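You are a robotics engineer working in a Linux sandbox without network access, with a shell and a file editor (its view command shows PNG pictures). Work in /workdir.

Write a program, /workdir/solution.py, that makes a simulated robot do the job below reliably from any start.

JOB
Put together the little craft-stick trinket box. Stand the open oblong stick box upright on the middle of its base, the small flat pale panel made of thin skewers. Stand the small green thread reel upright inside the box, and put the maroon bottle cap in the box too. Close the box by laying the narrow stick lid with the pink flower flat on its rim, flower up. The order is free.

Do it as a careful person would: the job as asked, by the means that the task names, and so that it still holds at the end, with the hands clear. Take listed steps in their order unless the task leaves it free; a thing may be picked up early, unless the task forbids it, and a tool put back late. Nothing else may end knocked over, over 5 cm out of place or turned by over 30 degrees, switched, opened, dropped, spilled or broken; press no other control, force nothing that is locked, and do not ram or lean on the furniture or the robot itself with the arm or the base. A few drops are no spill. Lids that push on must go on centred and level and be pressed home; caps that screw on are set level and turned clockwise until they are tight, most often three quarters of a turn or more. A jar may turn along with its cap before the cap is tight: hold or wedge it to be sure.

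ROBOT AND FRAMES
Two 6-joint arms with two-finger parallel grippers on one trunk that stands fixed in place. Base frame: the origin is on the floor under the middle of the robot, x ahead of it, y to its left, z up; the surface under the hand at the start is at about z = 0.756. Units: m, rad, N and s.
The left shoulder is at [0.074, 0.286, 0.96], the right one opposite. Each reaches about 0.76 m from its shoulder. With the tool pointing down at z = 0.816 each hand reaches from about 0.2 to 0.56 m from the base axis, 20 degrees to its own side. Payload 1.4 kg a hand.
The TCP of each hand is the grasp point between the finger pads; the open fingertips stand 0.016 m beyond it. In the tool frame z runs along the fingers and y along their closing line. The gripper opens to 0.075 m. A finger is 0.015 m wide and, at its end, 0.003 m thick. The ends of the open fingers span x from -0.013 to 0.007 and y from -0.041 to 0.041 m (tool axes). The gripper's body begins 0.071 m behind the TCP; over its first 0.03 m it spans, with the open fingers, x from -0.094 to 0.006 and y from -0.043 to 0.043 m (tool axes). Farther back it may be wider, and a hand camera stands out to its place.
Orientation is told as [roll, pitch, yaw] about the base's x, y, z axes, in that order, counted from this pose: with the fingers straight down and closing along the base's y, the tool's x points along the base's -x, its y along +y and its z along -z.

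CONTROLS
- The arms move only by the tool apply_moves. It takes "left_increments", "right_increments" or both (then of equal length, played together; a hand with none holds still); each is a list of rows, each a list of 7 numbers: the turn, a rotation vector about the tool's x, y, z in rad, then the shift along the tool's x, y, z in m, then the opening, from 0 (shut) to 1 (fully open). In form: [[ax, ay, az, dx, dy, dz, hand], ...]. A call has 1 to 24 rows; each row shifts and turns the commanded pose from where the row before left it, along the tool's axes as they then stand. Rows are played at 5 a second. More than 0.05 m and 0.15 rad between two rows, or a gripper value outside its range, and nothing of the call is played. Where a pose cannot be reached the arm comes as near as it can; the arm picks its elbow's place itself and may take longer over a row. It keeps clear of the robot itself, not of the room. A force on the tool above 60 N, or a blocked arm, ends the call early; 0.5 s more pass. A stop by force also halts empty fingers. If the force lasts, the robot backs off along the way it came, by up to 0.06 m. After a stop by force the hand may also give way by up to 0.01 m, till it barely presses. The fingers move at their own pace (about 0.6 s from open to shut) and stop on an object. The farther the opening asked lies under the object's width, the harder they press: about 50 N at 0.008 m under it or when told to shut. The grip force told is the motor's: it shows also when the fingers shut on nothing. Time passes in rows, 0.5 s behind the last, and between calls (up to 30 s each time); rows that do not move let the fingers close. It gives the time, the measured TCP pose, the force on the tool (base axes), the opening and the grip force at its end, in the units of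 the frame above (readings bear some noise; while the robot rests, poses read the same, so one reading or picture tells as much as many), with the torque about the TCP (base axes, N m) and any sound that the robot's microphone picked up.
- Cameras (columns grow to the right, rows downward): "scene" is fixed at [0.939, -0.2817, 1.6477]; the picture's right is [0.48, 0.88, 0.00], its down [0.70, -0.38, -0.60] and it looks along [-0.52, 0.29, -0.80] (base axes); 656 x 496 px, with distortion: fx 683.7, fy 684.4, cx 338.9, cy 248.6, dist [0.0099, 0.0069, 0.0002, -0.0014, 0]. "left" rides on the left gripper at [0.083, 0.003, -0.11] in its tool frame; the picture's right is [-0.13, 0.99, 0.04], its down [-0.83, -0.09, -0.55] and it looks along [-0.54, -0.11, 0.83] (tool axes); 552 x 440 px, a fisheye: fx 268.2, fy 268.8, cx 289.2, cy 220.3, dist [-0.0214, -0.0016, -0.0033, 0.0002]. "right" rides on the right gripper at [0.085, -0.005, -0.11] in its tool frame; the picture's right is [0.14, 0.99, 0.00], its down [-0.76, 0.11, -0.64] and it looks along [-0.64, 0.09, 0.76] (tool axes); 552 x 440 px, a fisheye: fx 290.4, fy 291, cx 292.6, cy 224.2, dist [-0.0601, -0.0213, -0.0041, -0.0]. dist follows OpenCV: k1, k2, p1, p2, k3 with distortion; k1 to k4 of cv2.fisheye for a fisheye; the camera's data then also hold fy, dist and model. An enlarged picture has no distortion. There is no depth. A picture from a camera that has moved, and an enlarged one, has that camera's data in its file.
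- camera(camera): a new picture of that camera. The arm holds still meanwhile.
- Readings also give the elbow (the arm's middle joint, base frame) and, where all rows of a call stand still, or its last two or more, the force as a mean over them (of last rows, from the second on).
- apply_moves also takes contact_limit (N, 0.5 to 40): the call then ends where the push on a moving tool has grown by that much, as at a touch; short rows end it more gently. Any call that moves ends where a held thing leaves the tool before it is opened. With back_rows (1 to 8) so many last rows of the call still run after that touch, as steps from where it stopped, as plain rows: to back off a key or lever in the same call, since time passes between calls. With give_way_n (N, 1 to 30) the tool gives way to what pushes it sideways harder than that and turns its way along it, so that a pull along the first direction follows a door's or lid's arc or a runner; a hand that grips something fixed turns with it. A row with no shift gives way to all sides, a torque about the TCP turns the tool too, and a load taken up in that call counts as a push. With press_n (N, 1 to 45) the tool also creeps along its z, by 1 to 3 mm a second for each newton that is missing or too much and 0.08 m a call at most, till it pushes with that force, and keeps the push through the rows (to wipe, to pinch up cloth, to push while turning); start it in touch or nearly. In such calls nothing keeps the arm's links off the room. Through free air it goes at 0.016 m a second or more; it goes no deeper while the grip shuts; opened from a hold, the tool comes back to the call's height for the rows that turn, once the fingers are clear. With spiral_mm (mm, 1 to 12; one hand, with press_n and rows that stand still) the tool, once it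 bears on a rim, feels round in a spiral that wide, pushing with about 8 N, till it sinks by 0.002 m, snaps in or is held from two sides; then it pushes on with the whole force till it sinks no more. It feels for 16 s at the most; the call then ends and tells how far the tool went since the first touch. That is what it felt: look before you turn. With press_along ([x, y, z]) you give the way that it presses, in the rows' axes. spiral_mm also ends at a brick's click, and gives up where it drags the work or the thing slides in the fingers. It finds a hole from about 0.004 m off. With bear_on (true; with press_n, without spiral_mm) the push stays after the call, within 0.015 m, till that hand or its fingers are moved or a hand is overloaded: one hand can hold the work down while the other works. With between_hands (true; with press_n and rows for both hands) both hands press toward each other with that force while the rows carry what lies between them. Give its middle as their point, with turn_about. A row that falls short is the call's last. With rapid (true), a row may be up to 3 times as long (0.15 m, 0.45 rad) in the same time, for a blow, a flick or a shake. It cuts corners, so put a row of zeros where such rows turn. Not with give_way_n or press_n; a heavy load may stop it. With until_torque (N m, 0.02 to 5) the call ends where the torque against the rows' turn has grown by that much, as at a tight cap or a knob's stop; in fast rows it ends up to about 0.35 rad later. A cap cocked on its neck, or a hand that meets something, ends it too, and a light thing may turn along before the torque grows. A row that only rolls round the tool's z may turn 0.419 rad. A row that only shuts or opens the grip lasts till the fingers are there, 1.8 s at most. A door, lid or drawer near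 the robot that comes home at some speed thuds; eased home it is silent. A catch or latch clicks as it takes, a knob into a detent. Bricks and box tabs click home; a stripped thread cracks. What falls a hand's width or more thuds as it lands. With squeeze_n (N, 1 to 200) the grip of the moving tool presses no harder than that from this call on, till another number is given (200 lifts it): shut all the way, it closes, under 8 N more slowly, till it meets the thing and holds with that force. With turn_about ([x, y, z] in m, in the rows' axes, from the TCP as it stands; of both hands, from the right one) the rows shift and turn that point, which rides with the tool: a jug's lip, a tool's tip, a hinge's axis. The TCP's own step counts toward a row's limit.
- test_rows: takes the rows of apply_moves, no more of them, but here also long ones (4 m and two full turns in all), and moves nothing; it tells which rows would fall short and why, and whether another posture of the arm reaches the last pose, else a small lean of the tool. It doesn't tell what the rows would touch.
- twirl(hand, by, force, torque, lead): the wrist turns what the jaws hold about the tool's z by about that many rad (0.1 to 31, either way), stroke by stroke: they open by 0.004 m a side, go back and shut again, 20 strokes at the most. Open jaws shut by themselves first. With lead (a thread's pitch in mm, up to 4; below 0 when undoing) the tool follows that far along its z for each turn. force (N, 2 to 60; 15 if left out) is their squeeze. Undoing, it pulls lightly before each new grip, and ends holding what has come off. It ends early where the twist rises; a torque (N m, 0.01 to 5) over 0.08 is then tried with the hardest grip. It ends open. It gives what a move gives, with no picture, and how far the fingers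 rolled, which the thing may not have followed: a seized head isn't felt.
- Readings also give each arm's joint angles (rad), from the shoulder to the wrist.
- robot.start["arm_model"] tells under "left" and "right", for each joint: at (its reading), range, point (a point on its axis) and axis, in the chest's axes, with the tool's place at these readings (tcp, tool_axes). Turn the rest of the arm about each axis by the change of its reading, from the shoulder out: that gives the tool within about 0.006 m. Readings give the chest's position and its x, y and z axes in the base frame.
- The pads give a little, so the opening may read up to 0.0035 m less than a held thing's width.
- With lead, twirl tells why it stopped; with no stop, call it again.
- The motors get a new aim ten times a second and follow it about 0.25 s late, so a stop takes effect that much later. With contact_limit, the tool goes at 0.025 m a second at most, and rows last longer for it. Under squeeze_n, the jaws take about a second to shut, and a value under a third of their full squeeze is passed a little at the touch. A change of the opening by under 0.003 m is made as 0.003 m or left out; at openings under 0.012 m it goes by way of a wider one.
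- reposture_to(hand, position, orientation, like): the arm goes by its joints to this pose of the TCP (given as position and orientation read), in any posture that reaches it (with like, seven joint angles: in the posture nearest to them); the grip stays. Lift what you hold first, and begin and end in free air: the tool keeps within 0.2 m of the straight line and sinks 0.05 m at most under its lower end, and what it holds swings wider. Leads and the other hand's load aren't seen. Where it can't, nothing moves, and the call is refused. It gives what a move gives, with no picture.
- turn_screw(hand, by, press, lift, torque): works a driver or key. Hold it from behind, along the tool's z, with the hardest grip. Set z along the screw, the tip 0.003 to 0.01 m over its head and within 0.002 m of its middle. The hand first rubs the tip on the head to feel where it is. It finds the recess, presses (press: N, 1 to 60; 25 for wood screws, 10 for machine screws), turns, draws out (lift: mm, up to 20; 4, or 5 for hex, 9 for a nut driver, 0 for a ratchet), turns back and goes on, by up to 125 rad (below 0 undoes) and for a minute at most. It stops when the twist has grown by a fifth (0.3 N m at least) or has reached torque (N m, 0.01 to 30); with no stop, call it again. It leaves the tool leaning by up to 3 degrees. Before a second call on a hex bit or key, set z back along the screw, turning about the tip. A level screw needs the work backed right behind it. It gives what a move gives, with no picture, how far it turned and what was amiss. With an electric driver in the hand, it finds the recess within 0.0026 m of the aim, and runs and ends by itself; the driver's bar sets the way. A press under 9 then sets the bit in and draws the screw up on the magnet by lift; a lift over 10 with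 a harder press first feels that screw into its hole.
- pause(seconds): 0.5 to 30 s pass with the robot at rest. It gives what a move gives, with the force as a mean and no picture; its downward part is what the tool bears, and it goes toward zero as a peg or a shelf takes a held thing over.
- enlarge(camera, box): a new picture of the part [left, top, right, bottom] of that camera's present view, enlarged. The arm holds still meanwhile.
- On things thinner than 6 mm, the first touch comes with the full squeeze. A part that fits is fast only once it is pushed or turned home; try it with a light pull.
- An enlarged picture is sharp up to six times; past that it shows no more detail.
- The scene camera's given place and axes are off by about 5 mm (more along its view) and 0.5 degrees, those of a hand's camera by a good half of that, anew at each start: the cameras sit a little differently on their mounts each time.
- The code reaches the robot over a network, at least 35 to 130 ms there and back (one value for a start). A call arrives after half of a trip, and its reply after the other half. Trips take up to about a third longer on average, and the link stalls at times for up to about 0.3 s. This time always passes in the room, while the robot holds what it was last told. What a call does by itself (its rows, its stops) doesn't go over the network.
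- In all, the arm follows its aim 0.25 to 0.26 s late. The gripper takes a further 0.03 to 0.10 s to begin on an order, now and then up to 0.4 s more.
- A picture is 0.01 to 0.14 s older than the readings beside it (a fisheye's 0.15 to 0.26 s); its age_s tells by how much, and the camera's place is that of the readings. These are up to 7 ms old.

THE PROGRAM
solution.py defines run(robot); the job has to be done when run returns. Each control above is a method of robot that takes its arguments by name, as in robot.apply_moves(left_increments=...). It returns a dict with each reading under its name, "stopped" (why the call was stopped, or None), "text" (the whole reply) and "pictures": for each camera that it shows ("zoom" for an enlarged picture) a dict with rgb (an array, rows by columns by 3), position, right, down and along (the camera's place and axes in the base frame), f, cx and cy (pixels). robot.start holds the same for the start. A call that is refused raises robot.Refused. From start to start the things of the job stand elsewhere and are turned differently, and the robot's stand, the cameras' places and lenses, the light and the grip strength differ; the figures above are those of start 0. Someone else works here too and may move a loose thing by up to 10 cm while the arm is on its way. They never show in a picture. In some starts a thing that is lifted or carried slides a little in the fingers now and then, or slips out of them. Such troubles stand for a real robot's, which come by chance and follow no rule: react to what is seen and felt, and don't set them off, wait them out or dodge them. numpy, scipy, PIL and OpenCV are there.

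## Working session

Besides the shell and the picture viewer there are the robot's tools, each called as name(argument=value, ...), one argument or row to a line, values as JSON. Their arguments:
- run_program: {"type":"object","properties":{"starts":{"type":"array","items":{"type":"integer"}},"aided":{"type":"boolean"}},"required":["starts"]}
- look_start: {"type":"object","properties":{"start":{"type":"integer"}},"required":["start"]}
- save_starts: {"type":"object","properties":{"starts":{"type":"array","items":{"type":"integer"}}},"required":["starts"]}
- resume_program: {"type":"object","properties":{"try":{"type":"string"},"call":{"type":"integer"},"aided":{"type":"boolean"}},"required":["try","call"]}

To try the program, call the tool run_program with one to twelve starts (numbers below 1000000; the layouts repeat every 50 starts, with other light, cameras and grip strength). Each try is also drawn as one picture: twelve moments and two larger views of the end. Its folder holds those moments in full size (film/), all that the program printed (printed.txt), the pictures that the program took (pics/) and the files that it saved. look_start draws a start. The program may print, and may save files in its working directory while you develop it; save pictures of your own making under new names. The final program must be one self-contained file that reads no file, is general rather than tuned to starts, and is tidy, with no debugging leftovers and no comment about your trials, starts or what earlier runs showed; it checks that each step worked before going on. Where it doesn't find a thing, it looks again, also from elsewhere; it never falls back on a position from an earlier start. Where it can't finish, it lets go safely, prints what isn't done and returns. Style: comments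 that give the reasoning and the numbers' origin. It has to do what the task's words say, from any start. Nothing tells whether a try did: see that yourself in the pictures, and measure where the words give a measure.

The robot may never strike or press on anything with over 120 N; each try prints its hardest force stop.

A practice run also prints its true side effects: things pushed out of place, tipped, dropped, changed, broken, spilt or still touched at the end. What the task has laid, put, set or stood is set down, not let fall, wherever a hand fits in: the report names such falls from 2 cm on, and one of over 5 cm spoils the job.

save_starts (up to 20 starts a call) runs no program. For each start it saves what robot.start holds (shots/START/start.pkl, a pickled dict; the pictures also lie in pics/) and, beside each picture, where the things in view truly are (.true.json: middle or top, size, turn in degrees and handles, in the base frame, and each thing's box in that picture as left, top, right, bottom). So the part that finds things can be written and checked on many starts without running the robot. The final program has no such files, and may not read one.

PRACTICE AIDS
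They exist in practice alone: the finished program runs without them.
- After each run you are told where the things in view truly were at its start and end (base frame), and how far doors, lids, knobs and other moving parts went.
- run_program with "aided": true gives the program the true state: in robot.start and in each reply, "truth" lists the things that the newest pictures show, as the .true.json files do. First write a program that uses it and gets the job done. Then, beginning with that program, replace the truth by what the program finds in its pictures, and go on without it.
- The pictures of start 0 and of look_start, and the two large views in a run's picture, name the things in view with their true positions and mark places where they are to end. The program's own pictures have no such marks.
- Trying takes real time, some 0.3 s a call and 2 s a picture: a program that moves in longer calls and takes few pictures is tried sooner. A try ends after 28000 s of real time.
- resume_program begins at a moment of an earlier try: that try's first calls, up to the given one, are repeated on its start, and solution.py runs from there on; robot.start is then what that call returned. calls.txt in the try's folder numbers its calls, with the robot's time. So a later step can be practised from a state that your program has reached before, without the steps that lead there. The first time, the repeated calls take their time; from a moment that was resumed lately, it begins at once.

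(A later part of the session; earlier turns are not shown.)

```bash
cd /workdir; cat src/d_arm.py
```

```text
# ---------------------------------------------------------------- the hand's shape (mm, tool axes)
# Seen from the side a finger is a triangle with a flat tip 12 wide: its edge on the camera's
# side is straight and the other one slants. It thickens with the height above the tip.

TIP = np.array([2.0, 0.0, 16.0]) * MM
FULL_GAP = 0.075
FINGER_HEIGHTS, FINGER_BACKS, FINGER_THICKNESS = (0, 29, 53, 72), (-5, -31, -53, -94), (2.7, 7.9, 17.3, 24)


def finger_section(height, side):
    back, thick = (np.interp(height, FINGER_HEIGHTS, v) for v in (FINGER_BACKS, FINGER_THICKNESS))
    return [(x, side * y, 16 - height) for x in (7, back) for y in (0, thick)]


FINGER_SOLIDS = [(side, solid(finger_section(low, side) + finger_section(high, side)))
                 for side in (-1, 1) for low, high in zip(FINGER_HEIGHTS, FINGER_HEIGHTS[1:])]
PALM = prism([(7, 45), (7, -45), (-94, -45), (-94, 45)], -56, -85)
PALM_SOLID = solid(PALM)


def finger_points(gap, heights):
    return np.vstack([np.array(finger_section(h, side)) * MM + (0, side * gap / 2, 0) for h in heights for side in (-1, 1)])


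def hand_points(gap):
    """Points on the fingers, the palm, and the camera with its bar."""
    camera = [(45, 0, -114), (91, 13, -103), (91, -13, -103), (107, 13, -119), (107, -13, -119)]
    return np.vstack([finger_points(gap, (0, 10, 20, 35, 53, 72)), np.array(PALM[::2] + camera) * MM])


def finger_outline(gap):
    """The fingers' edges as the hand's camera sees them."""
    edges = []
    for side in (-1, 1):
        def at(x, thick, height):
            return x, side * (gap / MM / 2 + thick), 16 - height
        edges += stroke(at(7, 2.1, 0), at(7, 7.2, 28), (0, side, 0), "dark", 16, 1.5)
        edges += stroke(at(7, 8.7, 32), at(7, 17, 52), (0, side, 0), "dark", 8, 1)
        edges += stroke(at(-7.6, 0, 2), at(-35, 0, 42), (0, -side, 0), "dark", 16, 2)
        edges += stroke(at(-7.6, 0, 0.7), at(7, 0, 0.7), (0, -side, 0), "dark", 5, 3)
        edges += stroke(at(7, 0.3, 1.8), at(7, 1.8, 1.8), (0, 0, 1), "dark", 3)
    return Outline(edges)


def hand_pose(point, yaw, lean):
    """The tool's pose with its fingertips over `point`, their lowest corner at its height.
    A lean points the fingers outward along `yaw`, which adds reach and lowers the camera."""
    R = turn(UP * yaw) @ turn([0, -lean, 0]) @ np.diag([-1.0, 1.0, -1.0])
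    return pose(point + UP * 5 * MM * np.sin(lean) - R @ TIP, R)


def heading(T):
    return np.arctan2(-T[0, 1], T[1, 1])


# ---------------------------------------------------------------- an arm

# Link lengths, from the joints' axes in robot.start["arm_model"].
SHOULDER_OUT, UPPER_ARM, FOREARM, FOREARM_BEND, WRIST_LINK = 0.020, 0.264, 0.2522, 0.240, 0.074
WRIST_IN_TOOL = np.array([-0.044, 0.0, -0.1663])
# Measured by stepping each joint to and fro (rad): friction makes it trail its command by SLACK,
# and the arm's weight adds SAG.
SLACK, SAG = np.array([4.5, 13.5, 6, 6, 8, 6]) * 1e-3, np.array([0, 3.5, 2, 0, 0, 0]) * 1e-3


class Arm:
    """One arm with its camera. `read` is the tool's pose by the motors, `tool` the same with the
    tilt put right that the camera has shown, and `command` the pose last asked for."""

    def __init__(self, robot, side):
        self.robot, self.side, self.camera = robot, side, Camera(robot, side)
        start = robot.start
        self.shoulder = np.add(start["chest position"], [*start["arm_model"][side]["point"][0][:2], 0])
        # The wrist's joints are off by some 2 degrees each (pitch, swing, roll); sag and the
        # mounting of hand and arm add smaller tilts. These are learnt from things that lie level.
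        self.offsets, self.offset_doubt = np.zeros(8), spread(*np.array([2.5, 2, 2, 0.5, 0.4, 0.4, 0.4, 0.4]) * DEG)
        self.take(start)
        self.command, self.opening = self.read, 1.0
        self.view = self.given_view = inv(self.camera.lens.pose) @ self.read
        self.calibration = 0.4  # the best share of the fingers' outline found so far
        self.bias = np.zeros(3)  # from where the scene camera sees a thing to where this arm finds it
        self.load, self.held, self.hold_gap = None, None, None

    def take(self, reply):
        R = Rotation.from_euler("xyz", reply[self.side + "_orientation"]).as_matrix() @ np.diag([-1.0, 1.0, -1.0])
        self.read, self.gap = pose(reply[self.side + "_position"], R), reply[self.side + "_finger_gap"]

    @property
    def tool(self):
        return nudge(self.read, np.r_[0, 0, 0, self.tilt_model(self.read) @ self.offsets])

    # -- reach

    def posture(self, T):
        """For tool poses: the wrist's place from the shoulder, the arm's outward direction, the
        pitch joints' axis, the direction of the link before the wrist, the distance that upper
        arm and forearm span, and the forearm's angle from the vertical."""
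        wrist = T[..., :3, 3] + T[..., :3, :3] @ WRIST_IN_TOOL - self.shoulder
        out = wrist * [1, 1, 0] / np.linalg.norm(wrist[..., :2], axis=-1, keepdims=True)
        axis = np.cross(UP, out)
        link = T[..., :3, 2] - axis * (T[..., :3, 2] * axis).sum(-1, keepdims=True)
        link /= np.linalg.norm(link, axis=-1, keepdims=True)
        span = wrist - WRIST_LINK * link - SHOULDER_OUT * out
        length = np.linalg.norm(span, axis=-1)
        bend = np.arccos(((FOREARM ** 2 + length ** 2 - UPPER_ARM ** 2) / (2 * FOREARM * length)).clip(-1, 0.998))
        return wrist, out, axis, link, length, np.arctan2((span * out).sum(-1), span[..., 2]) + bend

    def jacobian(self, T):
        """How each of the six joints shifts and turns the tool."""
        wrist, out, axis, link, _, forearm = self.posture(T)
        fourth = wrist - WRIST_LINK * link
        elbow = fourth - FOREARM * (out * np.sin(forearm) + UP * np.cos(forearm))
        axes = np.array([UP, axis, axis, axis, np.cross(axis, link), T[:3, 2]])
        levers = T[:3, 3] - self.shoulder - np.array([0 * out, SHOULDER_OUT * out, elbow, fourth, wrist, wrist])
        return np.c_[np.cross(axes, levers), axes].T

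    def margins(self, T):
        """The reach that is left (m), and the angle left to the nearest stop of a wrist joint."""
        _, out, axis, link, length, forearm = self.posture(T)
        pitch = wrap(np.arctan2((link * out).sum(-1), link[..., 2]) - forearm - FOREARM_BEND)
        unrolled = np.cross(axis, link)
        roll = np.arctan2((unrolled * T[..., :3, 1]).sum(-1), (unrolled * T[..., :3, 0]).sum(-1))
        return UPPER_ARM + FOREARM - length, np.minimum(88 * DEG - np.abs(pitch), 118 * DEG - np.abs(roll))

    def strain(self, hands):
        """Cost of working at these poses (in the scene camera's frame) and 3 cm over them."""
        hands = hands.copy()
        hands[..., :3, 3] += self.bias
        camera_x = hands[..., 0, 3] + hands[..., 0, :3] @ np.array([0.107, 0, -0.119])
        near = np.minimum(np.linalg.norm(self.posture(hands)[0][..., :2], axis=-1), camera_x)
        low = self.margins(hands)
        hands[..., 2, 3] += 30 * MM
        reach, angle = np.minimum(low, self.margins(hands))
        cost = 3 * ramp(reach, 45 * MM, 5 * MM) ** 2 + ramp(angle, 15 * DEG, 3 * DEG) + 2 * ramp(near, 0.24, 0.19)
        return np.where((reach < 5 * MM) | (angle < 3 * DEG) | (near < 0.19), NEVER, cost)

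    def within_reach(self, T):
        """T, drawn toward the shoulder as far as is needed to reach it."""
        for _ in range(40):
            reach, angle = self.margins(T)
            if reach > 3 * MM and angle > 0:
                break
            T = pose(T[:3, 3] - 2 * MM * self.posture(T)[1], T[:3, :3])
        return T

    # -- moving

    def play(self, poses, **options):
        """Leads the commanded pose through these poses, one a row where the rows' limits allow."""
        rows = []
        for pose_ in poses:
            start, step = self.command, step_to(self.command, pose_)
            count = int(max(np.linalg.norm(step[:3]) / 0.045, np.linalg.norm(step[3:]) / 0.14)) + 1
            for k in range(count):
                after = nudge(start, step * (k + 1) / count)
                row, self.command = inv(self.command) @ after, after
                rows.append([*turn_of(row), *row[:3, 3], self.opening])
        for first in range(0, len(rows), 24):
            options[self.side + "_increments"] = np.array(rows[first:first + 24]).tolist()
            reply = self.robot.apply_moves(**options)
            self.take(reply)
            if reply["stopped"]:
                self.command = self.read
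                raise Trouble(f"the {self.side} arm stopped: {reply['stopped']}")

    def as_read(self, T):
        return nudge(T, np.r_[0, 0, 0, -self.tilt_model(T) @ self.offsets])

    def route(self, start, goal, stride):
        """Poses from start to goal that swing about the shoulder and keep the wrist's roll off its stops."""
        ends = []
        for T in (start, goal):
            x, y, z = T[:3, 3] - self.shoulder
            bearing = np.arctan2(y, x)
            ends.append(np.r_[np.hypot(x, y), z, bearing, bearing + wrap(heading(T) - bearing),
                              turn_of(turn(-UP * heading(T)) @ T[:3, :3] @ np.diag([-1.0, 1.0, -1.0]))])
        change = ends[1] - ends[0]
        count = int(max(np.linalg.norm(goal[:3, 3] - start[:3, 3]), np.linalg.norm(change[3:]) / 4) * 1.2 / stride) + 2
        return [pose(self.shoulder + (r * np.cos(bearing), r * np.sin(bearing), z),
                     turn(UP * yaw) @ turn(lean) @ np.diag([-1.0, 1.0, -1.0]))
                for r, z, bearing, yaw, *lean in np.linspace(*ends, count)]

    def lead(self):
        """By how much each joint's command is ahead of it, apart from the sag."""
        return np.linalg.solve(self.jacobian(self.read), step_to(self.read, self.command)) + SAG

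    def glide(self, path):
        """Follows a path, with each joint's command ahead by its slack in the way that it turns."""
        lead, last, commands = self.lead(), self.tool, []
        for T in path:
            jacobian = self.jacobian(T)
            lead = np.clip(lead + 2 * np.linalg.solve(jacobian, step_to(last, T)), -SLACK, SLACK)
            commands.append(nudge(self.as_read(T), jacobian @ (lead - SAG)))
            last = T
        self.play(commands)

    def correct(self, goal):
        """One short step to the goal. A joint that has to turn back gets its slack taken up; one
        that is nearly right is left alone, since it would stick and then jump by a mm or two."""
        jacobian, miss = self.jacobian(self.read), step_to(self.tool, self.within_reach(goal))
        want = np.linalg.solve(jacobian, miss)
        want[3:] *= np.abs(want[3:]) > 0.35 * DEG
        want[:3] = np.linalg.solve(jacobian[:3, :3], miss[:3] - jacobian[:3, 3:] @ want[3:])
        want[0] *= abs(want[0]) > 1e-3
        # Part of the present lead is chance, so it is blended with the usual one. Against
        # something in the way the push thus levels off at three times the step.
        lead, usual = self.lead(), SLACK * np.sign(want)
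        lead = np.where(want == 0, lead, np.where(want * lead < 0, 0.7 * usual, 0.65 * lead + 0.35 * usual))
        step = step_to(self.command, nudge(self.read, jacobian @ (want + lead - SAG)))
        count = int(np.linalg.norm(miss[:3]) / (6 * MM)) + 1
        self.play([nudge(self.command, step * (k + 1) / count) for k in range(count)])

    def rise(self, *heights):
        start = self.tool
        self.glide([self.within_reach(raised(start, height)) for height in heights])

    def pressure(self):
        """How far the command lies below the tool, beyond what friction accounts for (about 1.3 N a mm)."""
        lead = self.lead()
        return -self.jacobian(self.read)[2] @ (lead - lead.clip(-SLACK, SLACK))

    def set_gap(self, gap, **options):
        """Moves the fingers and waits until they are there or stand still."""
        self.opening = float(np.clip(gap / FULL_GAP, 0, 1))
        for _ in range(3):
            before = self.gap
            self.play([self.command] * 2, **options)
            if abs(self.gap - gap) < 0.2 * MM or abs(self.gap - before) < 0.3 * MM:
                break

    def holds(self):
        """Whether the fingers are still as far apart as the load keeps them."""
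        if self.load and self.gap < self.hold_gap - min(6 * MM, 0.6 * self.hold_gap):
            self.load = None
        return self.load is not None

    # -- seeing

    def blockers(self, with_load=True):
        """What hides the table from the hand's camera, as (pose in the camera's axes, faces)."""
        parts = [(self.view @ pose((0, side * self.gap / 2, 0)), faces) for side, faces in FINGER_SOLIDS]
        if self.load and with_load:
            parts += [(self.view @ self.held, faces) for faces in self.load.solids]
        return parts + [(self.view, PALM_SOLID)]

    def calibrate(self):
        """The camera's given place on the hand is off by some mm; the open fingers show by how much."""
        if self.calibration > 0.9:
            return
        outline = finger_outline(self.gap)
        picture = self.camera.close_up(apply(self.given_view, outline.far), 12 * MM)
        shift, _, share = fit(picture, outline, self.given_view, pose(), spread(*[4 * MM] * 3, *[0.3 * DEG] * 3),
                              reaches=(9, 7, 5, 4, 3, 2, 1.2, 1.2))
        note("calibrate", self.side, shift[:3, 3] / MM, share, picture=picture, items=[(outline, self.given_view @ shift)])
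        if share > self.calibration:
            self.view, self.calibration = self.given_view @ shift, share

    def tilt_model(self, T):
        """How each of the offsets turns the tool."""
        wrist, _, axis, link, _, _ = self.posture(T)
        stretch = (np.linalg.norm(wrist[:2]) - 0.45) / 0.1
        return np.c_[axis, np.cross(axis, link), T[:3, 2], axis * stretch, T[:3, :2], np.eye(3)[:, :2]]

    def tilt_doubt(self):
        """Covariance of the tool's tilt; the play in the gears adds 0.4 degrees."""
        model = self.tilt_model(self.read)[:2]
        return model @ self.offset_doubt @ model.T + spread(0.4 * DEG, 0.4 * DEG)

    def learn_tilt(self, seeming_tilt, doubt_after):
        """A level thing that seems tilted tells the tool's tilt (a Kalman step)."""
        doubt = self.tilt_doubt()
        gain = self.offset_doubt @ self.tilt_model(self.read)[:2].T @ np.linalg.inv(doubt)
        self.offsets = self.offsets - gain @ seeming_tilt
        self.offset_doubt = self.offset_doubt - gain @ (doubt - doubt_after) @ gain.T + np.eye(8) * (0.1 * DEG) ** 2
```

```bash
cd /workdir; cat src/e_plan.py
```

```text
# ---------------------------------------------------------------- ways to hold and to put each thing

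TABLE_LEVEL = 0.76  # within 1 cm; the hands' cameras tell the rest
NEVER = 1000.0
TURNS = np.arange(0, 360, 15) * DEG
LEANS = np.arange(0, 51, 10) * DEG
# Firm enough for things of 3 to 30 g, and far from denting them (N).
SQUEEZE = {BOX: 25, LID: 18, REEL: 15, CAP: 12}
# How much the fingers open to let go; in the box there is little room for it.
RELEASE = {BOX: 9 * MM, LID: 12 * MM, REEL: 4 * MM, CAP: 7 * MM}


class Grip:
    """The hand's pose in the thing's frame, the gap to come with, the width held, and a cost."""

    def __init__(self, point, yaw, lean, gap, width, cost):
        self.hand = hand_pose(np.array(point) * MM, yaw, lean)
        self.tip, self.gap, self.width = point[2] * MM, gap * MM, width * MM
        # The camera must stay 30 mm over the table; it sees less well the lower it gets.
        too_low = apply(self.hand, hand_points(0)[-5:])[:, 2].min() < 30 * MM
        self.cost = cost + NEVER * too_low + 2 * ramp(lean, 0.3, 0.9) ** 2


def box_grips():
    """By one wall, with the fingertips clear of what is inside, or across the whole box."""
    grips = []
    for a, b in sides(list((np.array(BOX_OUTSIDE) + BOX_INSIDE) / 2)):
        yaw, long = np.arctan2(*(b - a)[::-1]), np.linalg.norm(b - a) > 70
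        for share in (0.3, 0.5, 0.7) if long else (0.5,):
            grips += [Grip((*(a + share * (b - a)), 33), yaw + back, lean, 24, 8.7, 0.5 + abs(share - 0.5))
                      for back in (0, np.pi) for lean in LEANS]
    return grips + [Grip((x, 0, 28), back, lean, 75, 65.2 + 0.115 * x, abs(x) / 50)
                    for x in (-25, 0) for back in (0, np.pi) for lean in LEANS]


def lid_grips():
    """By the flower, like a knob, or by the plate's long edges. The flower slopes across the
    lid, so it holds only while the fingers close within 40 degrees of the lid's length. At the
    edges the fingertips are on the table, as near to the heavy end as they can be without
    touching the flower, which begins at x = 12 and is 28 high."""
    grips = []
    for lean in LEANS:
        grips += [Grip((*FLOWER, 8), (side + off) * DEG, lean, 56, 36, 1.5 * (off / 40) ** 2)
                  for side in (90, 270) for off in (0, -20, 20, -40, 40)]
        for yaw, spill in ((0, 7 + 28 * np.tan(max(42 * DEG - lean, 0))), (np.pi, 5 + 28 * np.tan(lean))):
            for x in sorted({min(10 - spill, -4), -30}):
                grips.append(Grip((x, 0, 0), yaw, lean, 58, 40.3 + 0.11 * x, 0.5 - x / 40 + 2 * lean))
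    return grips


GRIPS = {
    BOX: box_grips(),
    LID: lid_grips(),
    # The box is too narrow for whole fingers, so these two are held by their top 6 or 7 mm:
    # the reel from both sides (with a narrow gap to take it from the box), the cap by its wall.
    REEL: [Grip((0, 0, 13), 0, lean, gap, 31.5, cost) for lean in LEANS for gap, cost in ((48, 0), (38, 2))],
    CAP: [Grip((0, side * 16.5, 5.5), 0, lean, 16, 3.3, 0) for lean in LEANS for side in (-1, 1)],
}


def crowding(hands, gap):
    """Cost of hand poses (in the box's frame) by the room left between the fingers and the walls."""
    points = carried(hands, finger_points(gap, range(0, 48, 2)))
    room = -(points @ BOX_WELL[:, :3].T + BOX_WELL[:, 3]).max(-1)
    room = np.where(points[..., 2] < BOX_TOP * MM, room, 1).min(-1)
    return ramp(room, 4 * MM, 0) ** 2 + 2 * ramp(room, 1.2 * MM, 0) + NEVER * (room < 0)


class Goal:
    """Where a thing is to go: a choice of poses, with costs, in the frame of what it is put on."""

    def __init__(self, base, poses, costs=0.0, inside=False):
        self.base, self.poses, self.costs, self.inside = base, np.array(poses), np.zeros(len(poses)) + costs, inside

    def costs_with(self, hands, gap):
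        """Cost of each pose with each of the hand poses (in the thing's frame)."""
        return self.costs[:, None] + (crowding(self.poses[:, None] @ hands, gap) if self.inside else np.zeros(len(hands)))


def in_box(x):
    """On the floor, or a few mm over it where the fingers could not open any lower."""
    choices = [(yaw, up) for yaw in range(0, 360, 10) for up in (0, 3, 6, 9)]
    return Goal(BOX, [flat(x * MM, 0, (BOX_FLOOR + up) * MM, yaw * DEG) for yaw, up in choices],
                [up / 6 + (up / 9) ** 2 for _, up in choices], inside=True)


def lengthwise(base, height, offs, costs, reversed_cost):
    return Goal(base, [flat(0, 0, height * MM, (end + off) * DEG) for end in (0, 180) for off in offs],
                np.r_[costs, np.add(costs, reversed_cost)])


# The box is 77 long inside: the cap (35) goes in the narrow end and the reel (32) in the wide one,
# where the fingers fit beside it. The box's feet only just fit on the panel and the lid only rests
# on the short rim sticks, so both go lengthwise; a few degrees off are allowed where reach is short.
GOALS = {
    CAP: in_box(-19.5),
    REEL: in_box(19.5),
    BOX: lengthwise(PANEL, PANEL_TOP, (0, -4, 4, -7, 7), (0, 0.8, 0.8, 2.5, 2.5), 0),
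    LID: lengthwise(BOX, BOX_SEAT, (0, -4, 4), (0, 1.5, 1.5), 0.5),
}
LEVEL = 4 * DEG  # what tilts more than this does not lie flat


def skew(thing, base):
    return abs(wrap(yaw_of(thing) - yaw_of(base), np.pi))


def stands_on(box, panel):
    """The box's feet are all on the panel while it is within 8 mm of the middle and 11 degrees of lengthwise."""
    return apart(box, panel) < 8 * MM and skew(box, panel) < 11 * DEG and tilt_of(box) < LEVEL


def closes(lid, box):
    """The lid overlaps each short rim stick by 11 mm, so within 7 mm of the middle it lies safely."""
    return apart(lid, box) < 7 * MM and skew(lid, box) < 10 * DEG and tilt_of(lid) < 1.5 * LEVEL


def over(thing, place, point):
    """Whether a point lies over the thing's footprint."""
    faces = thing.solids[0]
    return bool((faces[:, :3] @ np.r_[apply(inv(place), point)[:2], MM] + faces[:, 3] < 0).all())


# ---------------------------------------------------------------- the table

class Ground:
    """How high things stand on the table, from one scene picture. What is not paper is taken as
    an obstacle: narrow ones are low, like the peg; wide ones reach as high as the picture allows."""

    CELL, CORNER, SHAPE = 4 * MM, np.array([0.25, -0.7]), (160, 350)

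    def __init__(self, picture, places):
        self.places, self.cache = dict(places), {}
        grid = np.dstack([np.indices(self.SHAPE).transpose(1, 2, 0) * self.CELL + self.CORNER,
                          np.full(self.SHAPE, TABLE_LEVEL)])

        def covered(height):
            pixels = picture.project(apply(inv(picture.pose), grid + UP * height))
            return ~picture.shows(pixels, 0) | (sample(picture.maps["paper"], pixels) < 0.5)

        foot = covered(0)
        for thing, place in places.items():
            for faces in thing.solids:
                foot &= ~hidden(apply(inv(place), picture.pose[:3, 3]), apply(inv(place), grid), faces, 8 * MM)
        narrow, wide = (cv2.morphologyEx(foot.astype(np.uint8), cv2.MORPH_OPEN, disc) > 0
                        for disc in (np.ones((2, 2)), self.disc(14 * MM)))
        # What shows before a good stretch of paper has begun is the floor, not something on the table.
        wide &= np.cumsum(~foot, axis=0) * self.CELL > 0.15
        self.clutter = np.where(narrow, 15 * MM, 0).astype(np.float32)
        for height in np.arange(20, 110, 10) * MM:
            self.clutter[wide] = height
            wide &= covered(height)

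    def update(self, thing, place):
        self.places[thing], self.cache = place, {}

    def disc(self, radius):
        size = 2 * round(radius / self.CELL) + 1
        return cv2.getStructuringElement(cv2.MORPH_ELLIPSE, (size, size))

    def height_at(self, points, margin, without):
        """The highest obstacle within `margin` of each point."""
        if (margin, without) not in self.cache:
            heights = self.clutter.copy()
            for thing, place in self.places.items():
                for part in thing.body if thing not in without else ():
                    corners = apply(place, part)
                    cells = ((corners[:, :2] - self.CORNER) / self.CELL).round().astype(np.int32)
                    patch = cv2.fillConvexPoly(np.zeros_like(heights), cv2.convexHull(cells[:, ::-1].copy()), 1.0)
                    heights = np.maximum(heights, patch * np.float32(corners[:, 2].max() - TABLE_LEVEL))
            self.cache[margin, without] = cv2.dilate(heights, self.disc(margin))
        cells = ((points[..., :2] - self.CORNER) / self.CELL).round().astype(int).clip(0, np.array(self.SHAPE) - 1)
        return self.cache[margin, without][cells[..., 0], cells[..., 1]]

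    def overlap(self, hands, points, margin, without):
        """How far the hand (`points`, tool axes) would have to rise to pass over all obstacles."""
        spots = carried(hands, points)
        heights = self.height_at(spots, margin, without)
        return np.where(heights > 0, heights + TABLE_LEVEL - spots[..., 2], -1).max(-1)

    def free_spots(self, thing, known):
        """Places with room for the thing, with a cost for tight ones. Pale floor looks like
        paper, so they keep between and behind points that are `known` to be on the table."""
        edges = ConvexHull(np.vstack([known, known + (0.1, 0)])).equations
        points = np.mgrid[0.3:0.7:0.02, -0.4:0.4:0.02].reshape(2, -1).T
        points = points[(points @ edges[:, :2].T + edges[:, 2]).max(1) < -15 * MM]
        spots = np.array([flat(*point, TABLE_LEVEL, yaw) for point in points for yaw in TURNS]).reshape(-1, 4, 4)
        cover = carried(spots, thing.footprint)
        beyond = (cover[..., :2] @ edges[:, :2].T + edges[:, 2]).max((1, 2))
        cost = 4 * ramp(beyond, 0, 25 * MM) ** 2 + NEVER * (beyond > 25 * MM)
        for margin, price in ((12, NEVER), (20, 3), (28, 1), (44, 0.3)):
            cost += price * (self.height_at(cover, margin * MM, (thing,)).max(1) > 0)
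        return spots[cost < NEVER], cost[cost < NEVER]

    def stances(self, arm, hands, gap, without):
        """Cost of working at these hand poses, by the arm's stretch and the room round the hand."""
        cost = arm.strain(hands)
        able = cost < NEVER
        for margin, price in ((4, 10), (12, 2), (24, 0.5)):
            overlap = self.overlap(hands[able], hand_points(gap), margin * MM, without)
            cost[able] += price * ramp(overlap, -6 * MM, 6 * MM)
        return cost


# ---------------------------------------------------------------- choosing the next move

Move = namedtuple("Move", "cost thing arm grip place goal")


class Planner:
    """Chooses arm, grip and place by their costs. A thing that no one grip can take to its
    goal is first set down where another grip or the other hand can."""

    HANDLING = 2.5  # the cost of one more pick and put

    def __init__(self, arms, ground, places, known, failures):
        self.arms, self.ground, self.places, self.known, self.failures = arms, ground, places, known, failures

    def holding(self, thing, places, without=()):
        """Costs as [place, arm, grip] of holding the thing at the places."""
        return np.stack([np.stack([self.ground.stances(arm, places @ grip.hand, grip.gap, (thing, *without))
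                                   for grip in GRIPS[thing]], -1) for arm in self.arms], 1)

    def putting(self, thing, places, goal):
        """Costs as [place, arm, grip] of the thing's best pose on a base that stands at the places."""
        cost = np.full((len(places), len(self.arms), len(GRIPS[thing])), NEVER)
        for k, grip in enumerate(GRIPS[thing]):
            gap = grip.width + RELEASE[thing]
            own = goal.costs_with(grip.hand[None], gap)[:, 0]
            best = [p for p in np.argsort(own)[:20] if own[p] < NEVER]
            for a, arm in enumerate(self.arms if best else ()):
                hands = places[:, None] @ (goal.poses[best] @ grip.hand)
                cost[:, a, k] = (self.ground.stances(arm, hands, gap, (thing, goal.base)) + own[best]).min(1)
        return cost

    def taking(self, thing):
        """The ways the thing may count as turned where it is, and the costs of taking it there."""
        place, box = self.places[thing], self.places[BOX]
        places = np.array([place] if thing.spin else [place @ flat(0, 0, 0, yaw) for yaw in TURNS])
        on_box = thing is not BOX and over(BOX, box, place[:3, 3])
        cost = self.holding(thing, places, (BOX,) * on_box) + self.HANDLING
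        for k, grip in enumerate(GRIPS[thing]):
            cost[:, :, k] += grip.cost + (crowding(inv(box) @ places @ grip.hand, grip.gap)[:, None] if on_box else 0)
            cost[:, :, k] += [1.5 * self.failures.count((arm, grip)) for arm in self.arms]
        return places, cost

    def finishing(self, thing):
        return self.putting(thing, self.places[GOALS[thing].base][None], GOALS[thing])[0]

    def stopovers(self, thing, start):
        """Free spots with their [spot, arm, grip] costs of getting there and of leaving again."""
        spots, tight = self.ground.free_spots(thing, self.known)
        stance = leave = self.holding(thing, spots)
        if not thing.spin:
            same = (np.abs(spots[:, None, :2, 3] - spots[:, :2, 3]) < MM).all(-1)
            leave = np.array([stance[row].min(0) for row in same]).reshape(stance.shape)
        return spots, start + stance + tight[:, None, None], leave + [grip.cost for grip in GRIPS[thing]] + self.HANDLING

    def choose(self, thing, places, source, options):
        total, costs, goal = min(options, key=lambda option: option[0])
        a, k = np.unravel_index(costs.argmin(), costs.shape)
        return Move(total, thing, self.arms[a], GRIPS[thing][k], places[source[:, a, k].argmin()], goal)

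    def move(self, thing, aside=False):
        """The best move toward the thing's goal or, with `aside`, out of the way."""
        places, source = self.taking(thing)
        start, end = source.min(0), self.finishing(thing)
        options = [((start + end).min() + NEVER * aside, start + end, GOALS[thing])]
        if options[0][0] > 2 * self.HANDLING + start.min():
            spots, there, leave = self.stopovers(thing, start)
            totals = there.min((1, 2), initial=NEVER) + (leave + end).min((1, 2), initial=NEVER)
            options += [(totals[s], there[s], Goal(None, spots[s:s + 1])) for s in np.argsort(totals)[:1]]
        return self.choose(thing, places, source, options)

    def move_to_fill(self, things):
        """The next move toward having these things in the box. Fingers fit in it only at a few
        angles, so the box is first taken to wherever filling it and going on is easiest."""
        starts = {thing: self.taking(thing)[1].min(0) for thing in things}

        def via(start, end):
            direct = (start + end).min((-1, -2))
            return np.minimum(direct, start.min((-1, -2)) + 2 * self.HANDLING + end.min((-1, -2)))

        def filling(boxes):
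            return sum(via(starts[thing], self.putting(thing, boxes, GOALS[thing])) for thing in things)

        places, source = self.taking(BOX)
        end, panel = self.finishing(BOX), self.places[PANEL]
        stay = filling(places)[0] + (0 if stands_on(places[0], panel) else via(source[0], end))
        options = [(NEVER, source[0], None)]
        if stay > (len(things) + 1) * self.HANDLING and all(start.min() < NEVER for start in starts.values()):
            spots, there, leave = self.stopovers(BOX, source[0])
            few = np.argsort(there.min((1, 2), initial=NEVER) + via(leave, end))[:600]
            totals = there[few].min((1, 2), initial=NEVER) + via(leave[few], end) + filling(spots[few])
            options += [(total, there[s], Goal(None, spots[s:s + 1])) for total, s in zip(totals, few)]
            if not any(apart(self.places[thing], panel) < PANEL.radius for thing in things):
                for seat, extra in zip(GOALS[BOX].poses, GOALS[BOX].costs):
                    there = source[0] + self.putting(BOX, panel[None], Goal(PANEL, [seat], extra))[0]
                    options.append((there.min() + filling((panel @ seat)[None])[0], there, Goal(PANEL, [seat])))
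        best = self.choose(BOX, places, source, options)
        note("fill plan: stay", round(stay, 1), "move", round(best.cost, 1))
        return best if best.cost < min(stay - 1, NEVER) else self.move(things[0])
```

```bash
cd /workdir; head -c 29000 src/f_job.py
```

```text
# ---------------------------------------------------------------- recognising a thing

# Shares of an outline that lie on edges: the right pose gives 0.65 or more, a wrong one under 0.4.
GOOD_FIT, SURE_FIT = 0.5, 0.8
HALF_TURN = flat(0, 0, 0, np.pi)


def lying(thing, upward, tilt):
    """Doubts about a thing on the table: it lies level (as well as `tilt` knows that) or aslant."""
    level, aslant = (spread(8 * MM, 8 * MM, upward, 0, 0, 6 * DEG if thing.spin else 1e-4) for _ in range(2))
    level[3:5, 3:5], aslant[3:5, 3:5] = tilt, spread(8 * DEG, 8 * DEG)
    return [level, aslant]


def best_fit(picture, view, thing, guesses, doubts, blockers):
    """The best of the fits from these guesses, as (pose, covariance, which doubt); a later
    doubt has to do clearly better. The pose is None where the picture does not show the thing."""
    best, found = GOOD_FIT, (None, None, None)
    for k, doubt in enumerate(doubts):
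        for guess in guesses:
            place, after, share = fit(picture, thing.outline, view, guess, doubt, blockers)
            note("  fit", thing.name, k, round(share, 2), step_to(guess, place) / np.repeat([MM, DEG], 3), picture=picture, items=[(thing.outline, view @ place)], blockers=blockers)
            if share > best and abs(place[2, 3] - guess[2, 3]) < 3.5 * np.sqrt(doubt[2, 2]):
                best, found = share, (place, after, k)
            if best > SURE_FIT:
                return found
        best += 0.08 * (found[0] is not None)
    return found


def recognise(camera, view, thing, guesses, doubts, blockers):
    """The fit at the first of the guesses where an enlarged picture shows the thing."""
    for guess in guesses:
        picture = camera.close_up(apply(view @ guess, thing.corners), 15 * MM)
        ends = [guess, guess @ HALF_TURN] if thing is BOX else [guess]
        found = best_fit(picture, view, thing, ends, doubts, blockers)
        if found[0] is not None:
            return found
    return None, None, None


def settled(thing, place):
    """Whether a thing (at this pose in the box's frame) is in the box as it should be. The cap
    has to leave the reel its room."""
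    on_floor = tilt_of(place) < 2 * LEVEL and place[2, 3] < (BOX_FLOOR + 6) * MM
    return on_floor and (thing is REEL or place[0, 3] < -15 * MM)


# ---------------------------------------------------------------- the job

class Job:
    """Works in rounds: look at the table, choose one move, make it. So each move is checked by
    the next look, and whatever went wrong in it is simply what the next round starts from.
    `places` are as the scene camera sees them; each arm has its own small `bias` from that."""

    def __init__(self, robot):
        self.arms = [Arm(robot, "left"), Arm(robot, "right")]
        self.scene = Camera(robot, "scene")
        self.places, self.last_seen, self.contents, self.failures = {}, {}, {}, []
        self.ground, self.known = None, np.zeros((0, 2))

    # -- the view from the scene camera

    def park(self, arm):
        """Beside its shoulder the arm is out of the other's way and of the scene camera's view."""
        yaw = np.sign(arm.shoulder[1]) * 65 * DEG
        goal = hand_pose(arm.shoulder + turn(UP * yaw) @ [0.29, 0, 0], yaw, 0)
        if np.linalg.norm(arm.read[:3, 3] - goal[:3, 3]) < 0.03:
            return
        low = TABLE_LEVEL + 95 * MM - apply(arm.tool, TIP)[2]
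        if low > 0:
            arm.rise(*np.linspace(0, low, int(low / (12 * MM)) + 2)[1:])
        path = arm.route(arm.tool, goal, 35 * MM)
        floor = np.minimum(arm.tool[2, 3] + np.arange(len(path)) * 30 * MM, goal[2, 3])
        arm.glide([arm.within_reach(raised(T, max(0, z - T[2, 3]))) for T, z in zip(path, floor)])

    def survey(self):
        """Finds all things that the scene camera can see; what lies on top is found first, and
        what it hides is tried a second time."""
        for arm in self.arms:
            self.park(arm)
        picture, found = self.scene.whole(), {}
        view, eye, table = inv(picture.pose), picture.pose[:3, 3], flat(0.52, 0, TABLE_LEVEL)
        for thing in (LID, BOX, PANEL, REEL, CAP, LID, BOX):
            if thing in found:
                continue
            # From afar a thing's distance is unsure, so what may hide it is drawn 2 % nearer.
            blockers = [(view @ pose(0.02 * (eye - place[:3, 3])) @ place, faces)
                        for other, place in found.items() if other is not PANEL for faces in other.solids]
            planes = [(table, (0.28, 0.52))]
            if thing is LID and BOX in self.last_seen:
                planes += [(flat(*self.last_seen[BOX][:2, 3], TABLE_LEVEL + 0.05), (0.06, 0.06))]
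            spots = [(score, plane @ spot) for plane, extent in planes
                     for score, spot in search(picture, thing, view @ plane, extent, thing.yaws, blockers, count=3)]
            guesses = [guess for _, guess in sorted(spots, key=lambda spot: -spot[0])]
            if thing in (BOX, PANEL) and thing in self.last_seen:
                guesses.insert(thing is BOX and LID not in found, self.last_seen[thing])
            guesses = [guess for guess in guesses if thing.outline.in_view(view @ guess, blockers).mean() > 0.2]
            place, _, aslant = recognise(self.scene, view, thing, guesses, lying(thing, 10 * MM, spread(DEG / 2, DEG / 2)), blockers)
            if place is not None:
                found[thing] = place if aslant else levelled(place)
        self.places = self.stacked(found, eye)
        self.ground = Ground(picture, self.places)
        if not len(self.known):
            self.known = np.vstack([self.known] + [apply(place, thing.corners)[:, :2] for thing, place in self.places.items()])
        self.last_seen.update(self.places)
        for thing, place in self.places.items(): note("survey", thing.name, truth=(None, thing, place))

    @staticmethod
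    def stacked(found, eye):
        """Puts each thing where its ray from the camera meets the level of what it lies on."""
        def on(level, thing):
            sunk = (thing.corners @ found[thing][2, :3]).min()
            ray = found[thing][:3, 3] - eye
            return pose(eye + ray * (level - sunk - eye[2]) / ray[2], found[thing][:3, :3])

        places = {}
        for thing in [thing for thing in (PANEL, BOX, LID, REEL, CAP) if thing in found]:
            options = [on(TABLE_LEVEL, thing)]
            for base, top in ((PANEL, PANEL_TOP), (BOX, BOX_SEAT)):
                if base in places:
                    place = on(places[base][2, 3] + top * MM + (thing.corners @ found[thing][2, :3]).min(), thing)
                    options += [place] if over(base, places[base], place[:3, 3]) else []
            places[thing] = options[-1]
        return places

    # -- the view from a hand

    def sight(self, arm, thing, guess, reach=0.0, walls=()):
        """Where a thing near the guess is for this arm, or None. With `reach` it is searched for
        that far round, and at three levels, since the arm's height is unsure."""
        view, guesses = arm.view @ inv(arm.tool), [guess]
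        blockers = arm.blockers() + [(view @ place, faces) for place, faces in walls]
        if reach:
            picture, planes = arm.camera.whole(), [raised(levelled(guess), up * MM) for up in (-12, 0, 12)]
            spots = [(score - 0.25 * apart(spot, pose()) / reach, plane @ spot) for plane in planes
                     for score, spot in search(picture, thing, view @ plane, (reach, reach), thing.yaws, blockers, count=2)]
            guesses = [guess] * bool(tilt_of(guess) > LEVEL) + [spot for _, spot in sorted(spots, key=lambda spot: -spot[0])[:4]]
            note("  search", thing.name, [(round(float(s), 2), (step_to(guess, g)[:3] / MM).round().tolist()) for s, g in sorted(spots, key=lambda f: -f[0])[:3]], picture=picture)
        doubts = lying(thing, (8 if reach else 4) * MM, arm.tilt_doubt())
        place, after, aslant = recognise(arm.camera, view, thing, guesses, doubts if reach else doubts[:1], blockers)
        if place is None:
            return None
        if tilt_of(guess) < LEVEL and not aslant:
            in_hand = inv(arm.tool) @ place
            if thing in (BOX, LID, REEL) and not walls:
                arm.learn_tilt(turn_of(place[:3, :3] @ turn(-UP * yaw_of(place)))[:2], after[3:5, 3:5])
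            place = levelled(arm.tool @ in_hand)
        # Of the poses that look alike, the one nearest to the guess keeps the chosen grip valid.
        turned = wrap(yaw_of(guess) - yaw_of(place))
        note("look", thing.name, truth=(arm, thing, place))
        return place @ flat(0, 0, 0, thing.spin * round(turned / thing.spin) if thing.spin else turned)

    def find(self, arm, thing):
        """A first look at a thing. It searches 12 cm round, since things get moved. Returns the
        pose (or None) and whether the thing is farther off than the arm's own error explains."""
        guess = pose(arm.bias) @ self.places[thing]
        seen = self.sight(arm, thing, guess, 0.12)
        if seen is None:
            return None, True
        shift = seen[:3, 3] - guess[:3, 3]
        moved = apart(seen, guess) > 22 * MM or abs(wrap(yaw_of(seen) - yaw_of(guess))) > 12 * DEG
        arm.bias = arm.bias + (shift.clip(-6 * MM, 6 * MM) if moved else shift)
        note("  bias", arm.side, arm.bias / MM, "shift", shift / MM, moved)
        return seen, moved

    def check_hold(self, arm, needed=True, walls=()):
        """Makes sure that the thing is still in the fingers, and finds how it sits there now:
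        it may have slid along the pads or swung about the line between them."""
        thing = arm.load
        if not arm.holds():
            raise Trouble(f"the {thing.name} slipped out")
        slides = [pose((x * MM, 0, z * MM)) for x, z in ((0, 8), (-8, 4), (8, 4), (0, 16))]
        swings = [pose(TIP / 2, turn((0, angle * DEG, 0))) @ pose(-TIP / 2) for angle in (-12, 12, -25, 25)]
        guesses = [change @ arm.held for change in [pose()] + (slides + swings) * needed]
        doubt = spread(4 * MM, 1.5 * MM, 4 * MM, 2 * DEG, 5 * DEG, 2 * DEG)
        picture = arm.camera.close_up(apply(arm.view @ arm.held, thing.corners), 20 * MM)
        blockers = arm.blockers(with_load=False) + [(arm.view @ inv(arm.tool) @ place, faces) for place, faces in walls]
        place = best_fit(picture, arm.view, thing, guesses, [doubt], blockers)[0]
        if place is None and needed:
            raise Trouble(f"the {thing.name} has shifted in the fingers")
        arm.held = arm.held if place is None else place
        note("hold", thing.name, round(arm.gap / MM, 1), place is not None, truth=(arm, thing, arm.tool @ arm.held))

    def look_down_on(self, place):
        """Brings a hand's camera as steeply over the place as reach allows, and returns its arm."""
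        hands = np.array([hand_pose(place[:3, 3] + turn(UP * yaw) @ (beyond, 0, up), yaw, lean) for yaw in TURNS
                          for lean in LEANS for beyond in (0.03, 0.06, 0.09) for up in (0.085, 0.12)])
        options = []
        for arm in self.arms:
            rays = (hands @ inv(arm.view))[:, :3, 3] - place[:3, 3]
            cost = self.ground.stances(arm, hands, FULL_GAP, ()) + 6 * np.hypot(*rays.T[:2]) / rays[:, 2] + 10 * rays[:, 2]
            options.append((cost.min(), arm, hands[cost.argmin()]))
        cost, arm, hand = min(options, key=lambda option: option[0])
        if cost >= NEVER:
            return None
        for other in self.arms:
            if other is not arm:
                self.park(other)
        arm.opening = 1.0
        self.travel(arm, pose(arm.bias) @ hand, ())
        arm.calibrate()
        return arm

    def inspect(self):
        """Looks into the box for those of reel and cap that are not on the table."""
        self.contents = {}
        absent = [thing for thing in (REEL, CAP) if thing not in self.places]
        arm = absent and self.look_down_on(self.places[BOX])
        if not arm:
            return
        box, moved = self.find(arm, BOX)
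        if moved:
            raise Trouble("the box is not where it was")
        walls = [(box, faces) for faces in BOX_WALLS]
        for thing in absent:
            seen = self.sight(arm, thing, box @ pose(UP * BOX_FLOOR * MM), 0.03, walls)
            if seen is not None and over(BOX, box, seen[:3, 3]):
                self.contents[thing] = inv(box) @ seen
                self.places[thing] = self.places[BOX] @ self.contents[thing]
                walls += [(seen, faces) for faces in thing.solids]
                note("inside", thing.name, self.contents[thing][:3, 3] / MM, round(tilt_of(self.contents[thing]) / DEG))

    def require(self, *things):
        """What the scene camera does not show is searched for with the hands' cameras: first
        where it last was, then over the part of the table that the arms reach."""
        for thing in things:
            if thing in self.places:
                continue
            points = [self.last_seen[thing][:2, 3]] if thing in self.last_seen else []
            for x, y in points + [(x, y) for y in (0, 0.2, -0.2, 0.38, -0.38) for x in (0.53, 0.38)]:
                arm = self.look_down_on(flat(x, y, TABLE_LEVEL))
                seen = arm and self.sight(arm, thing, pose(arm.bias) @ flat(x, y, TABLE_LEVEL), 0.14)
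                if seen is not None:
                    self.places[thing] = self.last_seen[thing] = pose(-arm.bias) @ seen
                    self.ground.update(thing, self.places[thing])
                    break
            else:
                raise Stuck(f"the {thing.name} is not to be found")

    # -- moving about

    def travel(self, arm, goal, without, land=True):
        """Takes the hand to the goal, passing over what stands in between; a load stays as low as it can."""
        path = arm.route(arm.tool, goal, 10 * MM)
        points = hand_points(max(arm.gap, arm.opening * FULL_GAP))
        if arm.load:
            points = np.vstack([points, apply(arm.held, arm.load.footprint)])
        need = (self.ground.overlap(pose(-arm.bias) @ np.array(path), points, 16 * MM, without) + 12 * MM).clip(0)
        steps = np.arange(len(path))
        lift = (need - 6 * MM * np.abs(steps[:, None] - steps)).max(1)
        path = [arm.within_reach(raised(T, up)) for T, up in zip(path, lift)]
        arm.glide(path[:-1:2 if arm.load else 3] + path[-1:] + [arm.within_reach(goal)] * land)

    def lower(self, arm, aim, end, tight, tolerance):
        """Lowers the hand in short steps until it is `end` over the pose that `aim` gives anew
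        for each height, or until it stalls. Below the height `tight` it goes on only while it
        is lined up within the tolerance. Returns the height that is left."""
        height, asked, stalls = tight + 1, 0.0, 0
        for count in range(50):
            goal, before = aim(height), height
            miss = step_to(arm.tool, goal)
            height = -miss[2]
            # 15 mrad of turn move the ends of box or lid by about 1 mm.
            off = max(np.linalg.norm(miss[:2]), np.linalg.norm(miss[3:]) / 15) / tolerance / (1 + count / 25)
            if asked > 1.5 * MM:
                stalls = stalls + 1 if before - height < 0.3 * asked else 0
            note("  miss", miss / np.repeat([MM, DEG], 3), "press", round(arm.pressure() / MM, 1), "stalls", stalls, "lead", arm.lead() * 1e3)
            if height < end + MM and off < 1.5 or stalls >= 3 and arm.pressure() > 3 * MM or stalls >= 5:
                return height
            if height > tight + 6 * MM:
                to = max(tight + 3 * MM, height - 20 * MM)
            elif off < 1:
                to = max(end - 0.5 * MM, height - (6 if height > 8 * MM and not stalls else 3) * MM)
            else:
                to = max(end, height - 0.5 * MM, tight * (height > tight - 2 * MM))
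            asked = height - to
            arm.correct(raised(goal, to))
        raise Trouble("the hand does not get lined up")

    def follow(self, arm, thing, seen, walls=()):
        """A fresh look at a thing that the hand is near; where too little of it shows, the last one holds."""
        fresh = self.sight(arm, thing, seen, walls=walls)
        return seen if fresh is None or apart(fresh, seen) > 12 * MM else fresh

    def pick(self, move):
        arm, thing, grip = move.arm, move.thing, move.grip
        self.places[thing], arm.opening = move.place, 1.0
        self.travel(arm, raised(pose(arm.bias) @ move.place @ grip.hand, 70 * MM - grip.tip), ())
        arm.calibrate()
        seen, moved = self.find(arm, thing)
        if moved:
            raise Trouble(f"the {thing.name} is not where it was")
        if arm.margins(seen @ grip.hand)[0] < 2 * MM:
            raise Trouble(f"the {thing.name} is farther off than it seemed")
        arm.set_gap(grip.gap, squeeze_n=SQUEEZE[thing])
        inside = thing in self.contents

        def aim(height):
            nonlocal seen
            walls = [(seen @ inv(move.place) @ self.places[BOX], faces) for faces in BOX_WALLS if inside]
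            seen = self.follow(arm, thing, seen, walls)
            return seen @ grip.hand

        # A grip at the table's level goes down until the fingertips touch.
        tight = 5 * MM + ((BOX_TOP - BOX_FLOOR) * MM if inside else thing.height) - grip.tip
        if self.lower(arm, aim, 0 if grip.tip else -5 * MM, tight, 2.2 * MM) > 3.5 * MM:
            raise Trouble(f"the fingers do not get down beside the {thing.name}")
        held = inv(arm.tool) @ seen
        arm.set_gap(0)
        note("  gap", arm.gap / MM, "expected", grip.width / MM)
        if abs(arm.gap - grip.width) > min(5 * MM, 0.6 * grip.width):
            arm.set_gap(grip.gap)
            raise Trouble(f"the fingers did not get the {thing.name}")
        # Closing has drawn the thing to the middle between the fingers.
        held[1, 3] = inv(grip.hand)[1, 3]
        arm.load, arm.held, arm.hold_gap = thing, held, arm.gap
        self.contents.pop(thing, None)
        arm.rise(*np.array((3, 9, 18, 27, 36, 45) if inside else (3, 9, 18)) * MM)
        self.check_hold(arm)

    def best_seat(self, arm, goal, base):
        """The goal's pose that is best for the way in which the thing is held."""
        hand, gap = inv(arm.held), arm.gap + RELEASE[arm.load]
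        cost = self.ground.stances(arm, base @ goal.poses @ hand, gap, (arm.load, goal.base))
        cost += goal.costs_with(hand[None], gap)[:, 0]
        note("  seat cost", round(cost.min(), 1), goal.poses[cost.argmin()][:3, 3] / MM, round(yaw_of(goal.poses[cost.argmin()]) / DEG))
        if cost.min() >= NEVER:
            raise Trouble(f"the {arm.load.name} cannot be put there with this grip")
        return goal.poses[cost.argmin()]

    def approach(self, arm, goal):
        """Finds the base with the hand's camera, from short of it, where the load does not hide it."""
        thing, base = arm.load, goal.base
        guess = pose(arm.bias) @ self.places[base]
        hand = guess @ self.best_seat(arm, goal, self.places[base]) @ inv(arm.held)
        path = arm.route(arm.tool, hand, 10 * MM)
        stop = ([path[0]] + [T for T in path if apart(T @ arm.held, guess) > base.radius + thing.radius + 20 * MM])[-1]
        for lookout in (raised(stop, guess[2, 3] + 20 * MM - (stop @ arm.held)[2, 3]), hand):
            self.travel(arm, lookout, (thing,), land=False)
            self.check_hold(arm)
            seen, moved = self.find(arm, base)
            if seen is not None and tilt_of(seen) < LEVEL:
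                self.ground.update(base, pose(-arm.bias) @ seen)
                return seen
        raise Trouble(f"the {base.name} is not where it was")

    def put(self, arm, goal):
        thing, base = arm.load, goal.base
        seen = self.approach(arm, goal) if base else pose(arm.bias)
        seat = self.best_seat(arm, goal, pose(-arm.bias) @ seen)
        clear = 10 * MM + (base.height - seat[2, 3] if base else 5 * MM)

        def entry(height):
            # Into the box it goes 5 mm nearer to the middle, and over to its end once under the rim.
            return pose((-np.sign(seat[0, 3]) * 5 * MM * ramp(height, 16 * MM, 28 * MM) * goal.inside, 0, 0)) @ seat

        def aim(height):
            nonlocal seen
            if base:
                seen = self.follow(arm, base, seen)
            self.check_hold(arm, False, [(seen, faces) for faces in BOX_WALLS if goal.inside])
            return seen @ entry(height) @ inv(arm.held)

        self.travel(arm, raised(seen @ entry(clear) @ inv(arm.held), clear), (thing,))
        self.check_hold(arm)
        # The bare table's height is felt. Fingertips beside the lid's plate stay over the rim.
        end = -25 * MM if not base else 2.5 * MM if apply(arm.tool, TIP)[2] - (arm.tool @ arm.held)[2, 3] < 4 * MM and thing is LID else 0
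        left = self.lower(arm, aim, end, clear - 6 * MM, (1.5 if base is BOX else 2.5) * MM)
        note("  at seat", step_to(arm.tool, seen @ seat @ inv(arm.held)) / np.repeat([MM, DEG], 3), truth=(arm, thing, arm.tool @ arm.held))
        if base and left > 7 * MM:
            arm.rise(clear / 3, 2 * clear / 3, clear)
            raise Trouble(f"something is in the way of the {thing.name}")
        self.last_seen[thing] = pose(-arm.bias) @ levelled(arm.tool @ arm.held)
        self.let_go(arm)

    def let_go(self, arm):
        """Fingers that cannot open are between the box's walls and would take the box along, so
        they try a little higher; for the same reason they narrow again once over the reel."""
        thing, wide = arm.load, min(arm.gap + RELEASE[arm.load], FULL_GAP)
        for _ in range(4):
            arm.set_gap(wide)
            note("  opened", arm.gap / MM, "of", wide / MM)
            if arm.gap > wide - 0.5 * MM:
                break
            arm.set_gap(0)
            arm.correct(raised(arm.tool, 3 * MM))
        else:
            arm.set_gap(wide)
        arm.load, start = None, arm.tool
        for up in (4, 9, 15):
            arm.correct(raised(start, up * MM))
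        if thing is REEL:
            arm.set_gap(20 * MM)
            if arm.gap > 25 * MM:
                arm.set_gap(wide)
        for up in (24, 34):
            arm.correct(raised(start, up * MM))

    def set_aside(self, arm):
        """Gets rid of a load that cannot go to its goal: at a free spot near by, else right here."""
        thing = arm.load
        spots, tight = self.ground.free_spots(thing, self.known)
        here = (pose(-arm.bias) @ arm.tool @ arm.held)[:2, 3]
        try:
            if not len(spots):
                raise Trouble("there is no free spot")
            self.put(arm, Goal(None, spots, tight + 10 * np.linalg.norm(spots[:, :2, 3] - here, axis=1)))
        except Trouble:
            if arm.holds():
                down = raised(arm.tool, TABLE_LEVEL + arm.bias[2] - (arm.tool @ arm.held)[2, 3])
                self.lower(arm, lambda height: down, -25 * MM, 10 * MM, 5 * MM)
                self.let_go(arm)

    # -- what to do next

    def covered(self):
        return LID in self.places and BOX in self.places and over(BOX, self.places[BOX], self.places[LID][:3, 3])

    def unsettled(self):
        """What has still to be put in the box, in order; a reel that lies badly in it is in the cap's way."""
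        good = {thing for thing, place in self.contents.items() if settled(thing, place)}
        if REEL in good and CAP in self.contents and apply(self.contents[CAP], CAP.corners)[:, 2].max() < (BOX_SEAT - 3) * MM:
            return []
        return [REEL] if REEL in self.contents and REEL not in good else [thing for thing in (CAP, REEL) if thing not in good]

    def next_move(self):
        """The next move, or None when all is done."""
        self.require(BOX, PANEL)
        planner = Planner(self.arms, self.ground, self.places, self.known, self.failures)
        seated = stands_on(self.places[BOX], self.places[PANEL])
        if self.covered():
            if not seated or self.unsettled():
                return planner.move(LID, aside=True)
            return None if closes(self.places[LID], self.places[BOX]) else planner.move(LID)
        if tilt_of(self.places[BOX]) > LEVEL:
            return planner.move(BOX)
        self.inspect()
        things = self.unsettled()
        self.require(*things)
        if things == [REEL] and REEL in self.contents:
            return planner.move(REEL, aside=True)
        if things:
            return planner.move_to_fill(things)
        self.require(*[LID] * seated)
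        return planner.move(LID if seated else BOX)

    def round(self):
        """Returns whether the job is done."""
        self.survey()
        move = self.next_move()
        if move is None:
            return True
        note("MOVE", move.thing.name, "to", move.goal.base.name if move.goal.base else move.goal.poses[0][:2, 3] * 100, move.arm.side, "lean", round((np.pi - tilt_of(move.grip.hand)) / DEG), "gap", move.grip.gap, "cost", round(move.cost, 1), move.grip.hand[:3, 3] / MM)
        if move.cost >= NEVER:
            raise Stuck(f"no hand can take the {move.thing.name} where it belongs")
        for arm in self.arms:
            if arm is not move.arm:
                self.park(arm)
        try:
            self.pick(move)
            self.put(move.arm, move.goal)
        except Trouble:
            self.failures.append((move.arm, move.grip))
            if move.arm.load:
                self.last_seen[move.thing] = pose(-move.arm.bias) @ levelled(move.arm.tool @ move.arm.held)
                move.arm.set_gap(0)
                if move.arm.holds():
                    self.set_aside(move.arm)
            raise
        return False

    def report(self):
        """Prints what is not done."""
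        places = self.places
        if BOX not in places or PANEL not in places or not stands_on(places[BOX], places[PANEL]):
            print("Not done: the box does not stand on the middle of its base.")
        for thing in self.unsettled():
            print(f"Not done: the {thing.name} is not in its place in the box.")
        if not self.covered() or not closes(places[LID], places[BOX]):
            print("Not done: the lid does not lie flat on the box.")


def run(robot):
    job = Job(robot)
    # A job takes four to seven moves; the other rounds are for mishaps.
    for _ in range(20):
        try:
            if job.round():
                print("The trinket box is put together.")
                return
        except Trouble as trouble:
            print(f"Looking again, since {trouble}.")
        except (Stuck, robot.Refused) as reason:
            print(f"Giving up, since {reason}.")
            break
    job.survey()
    job.report()
```

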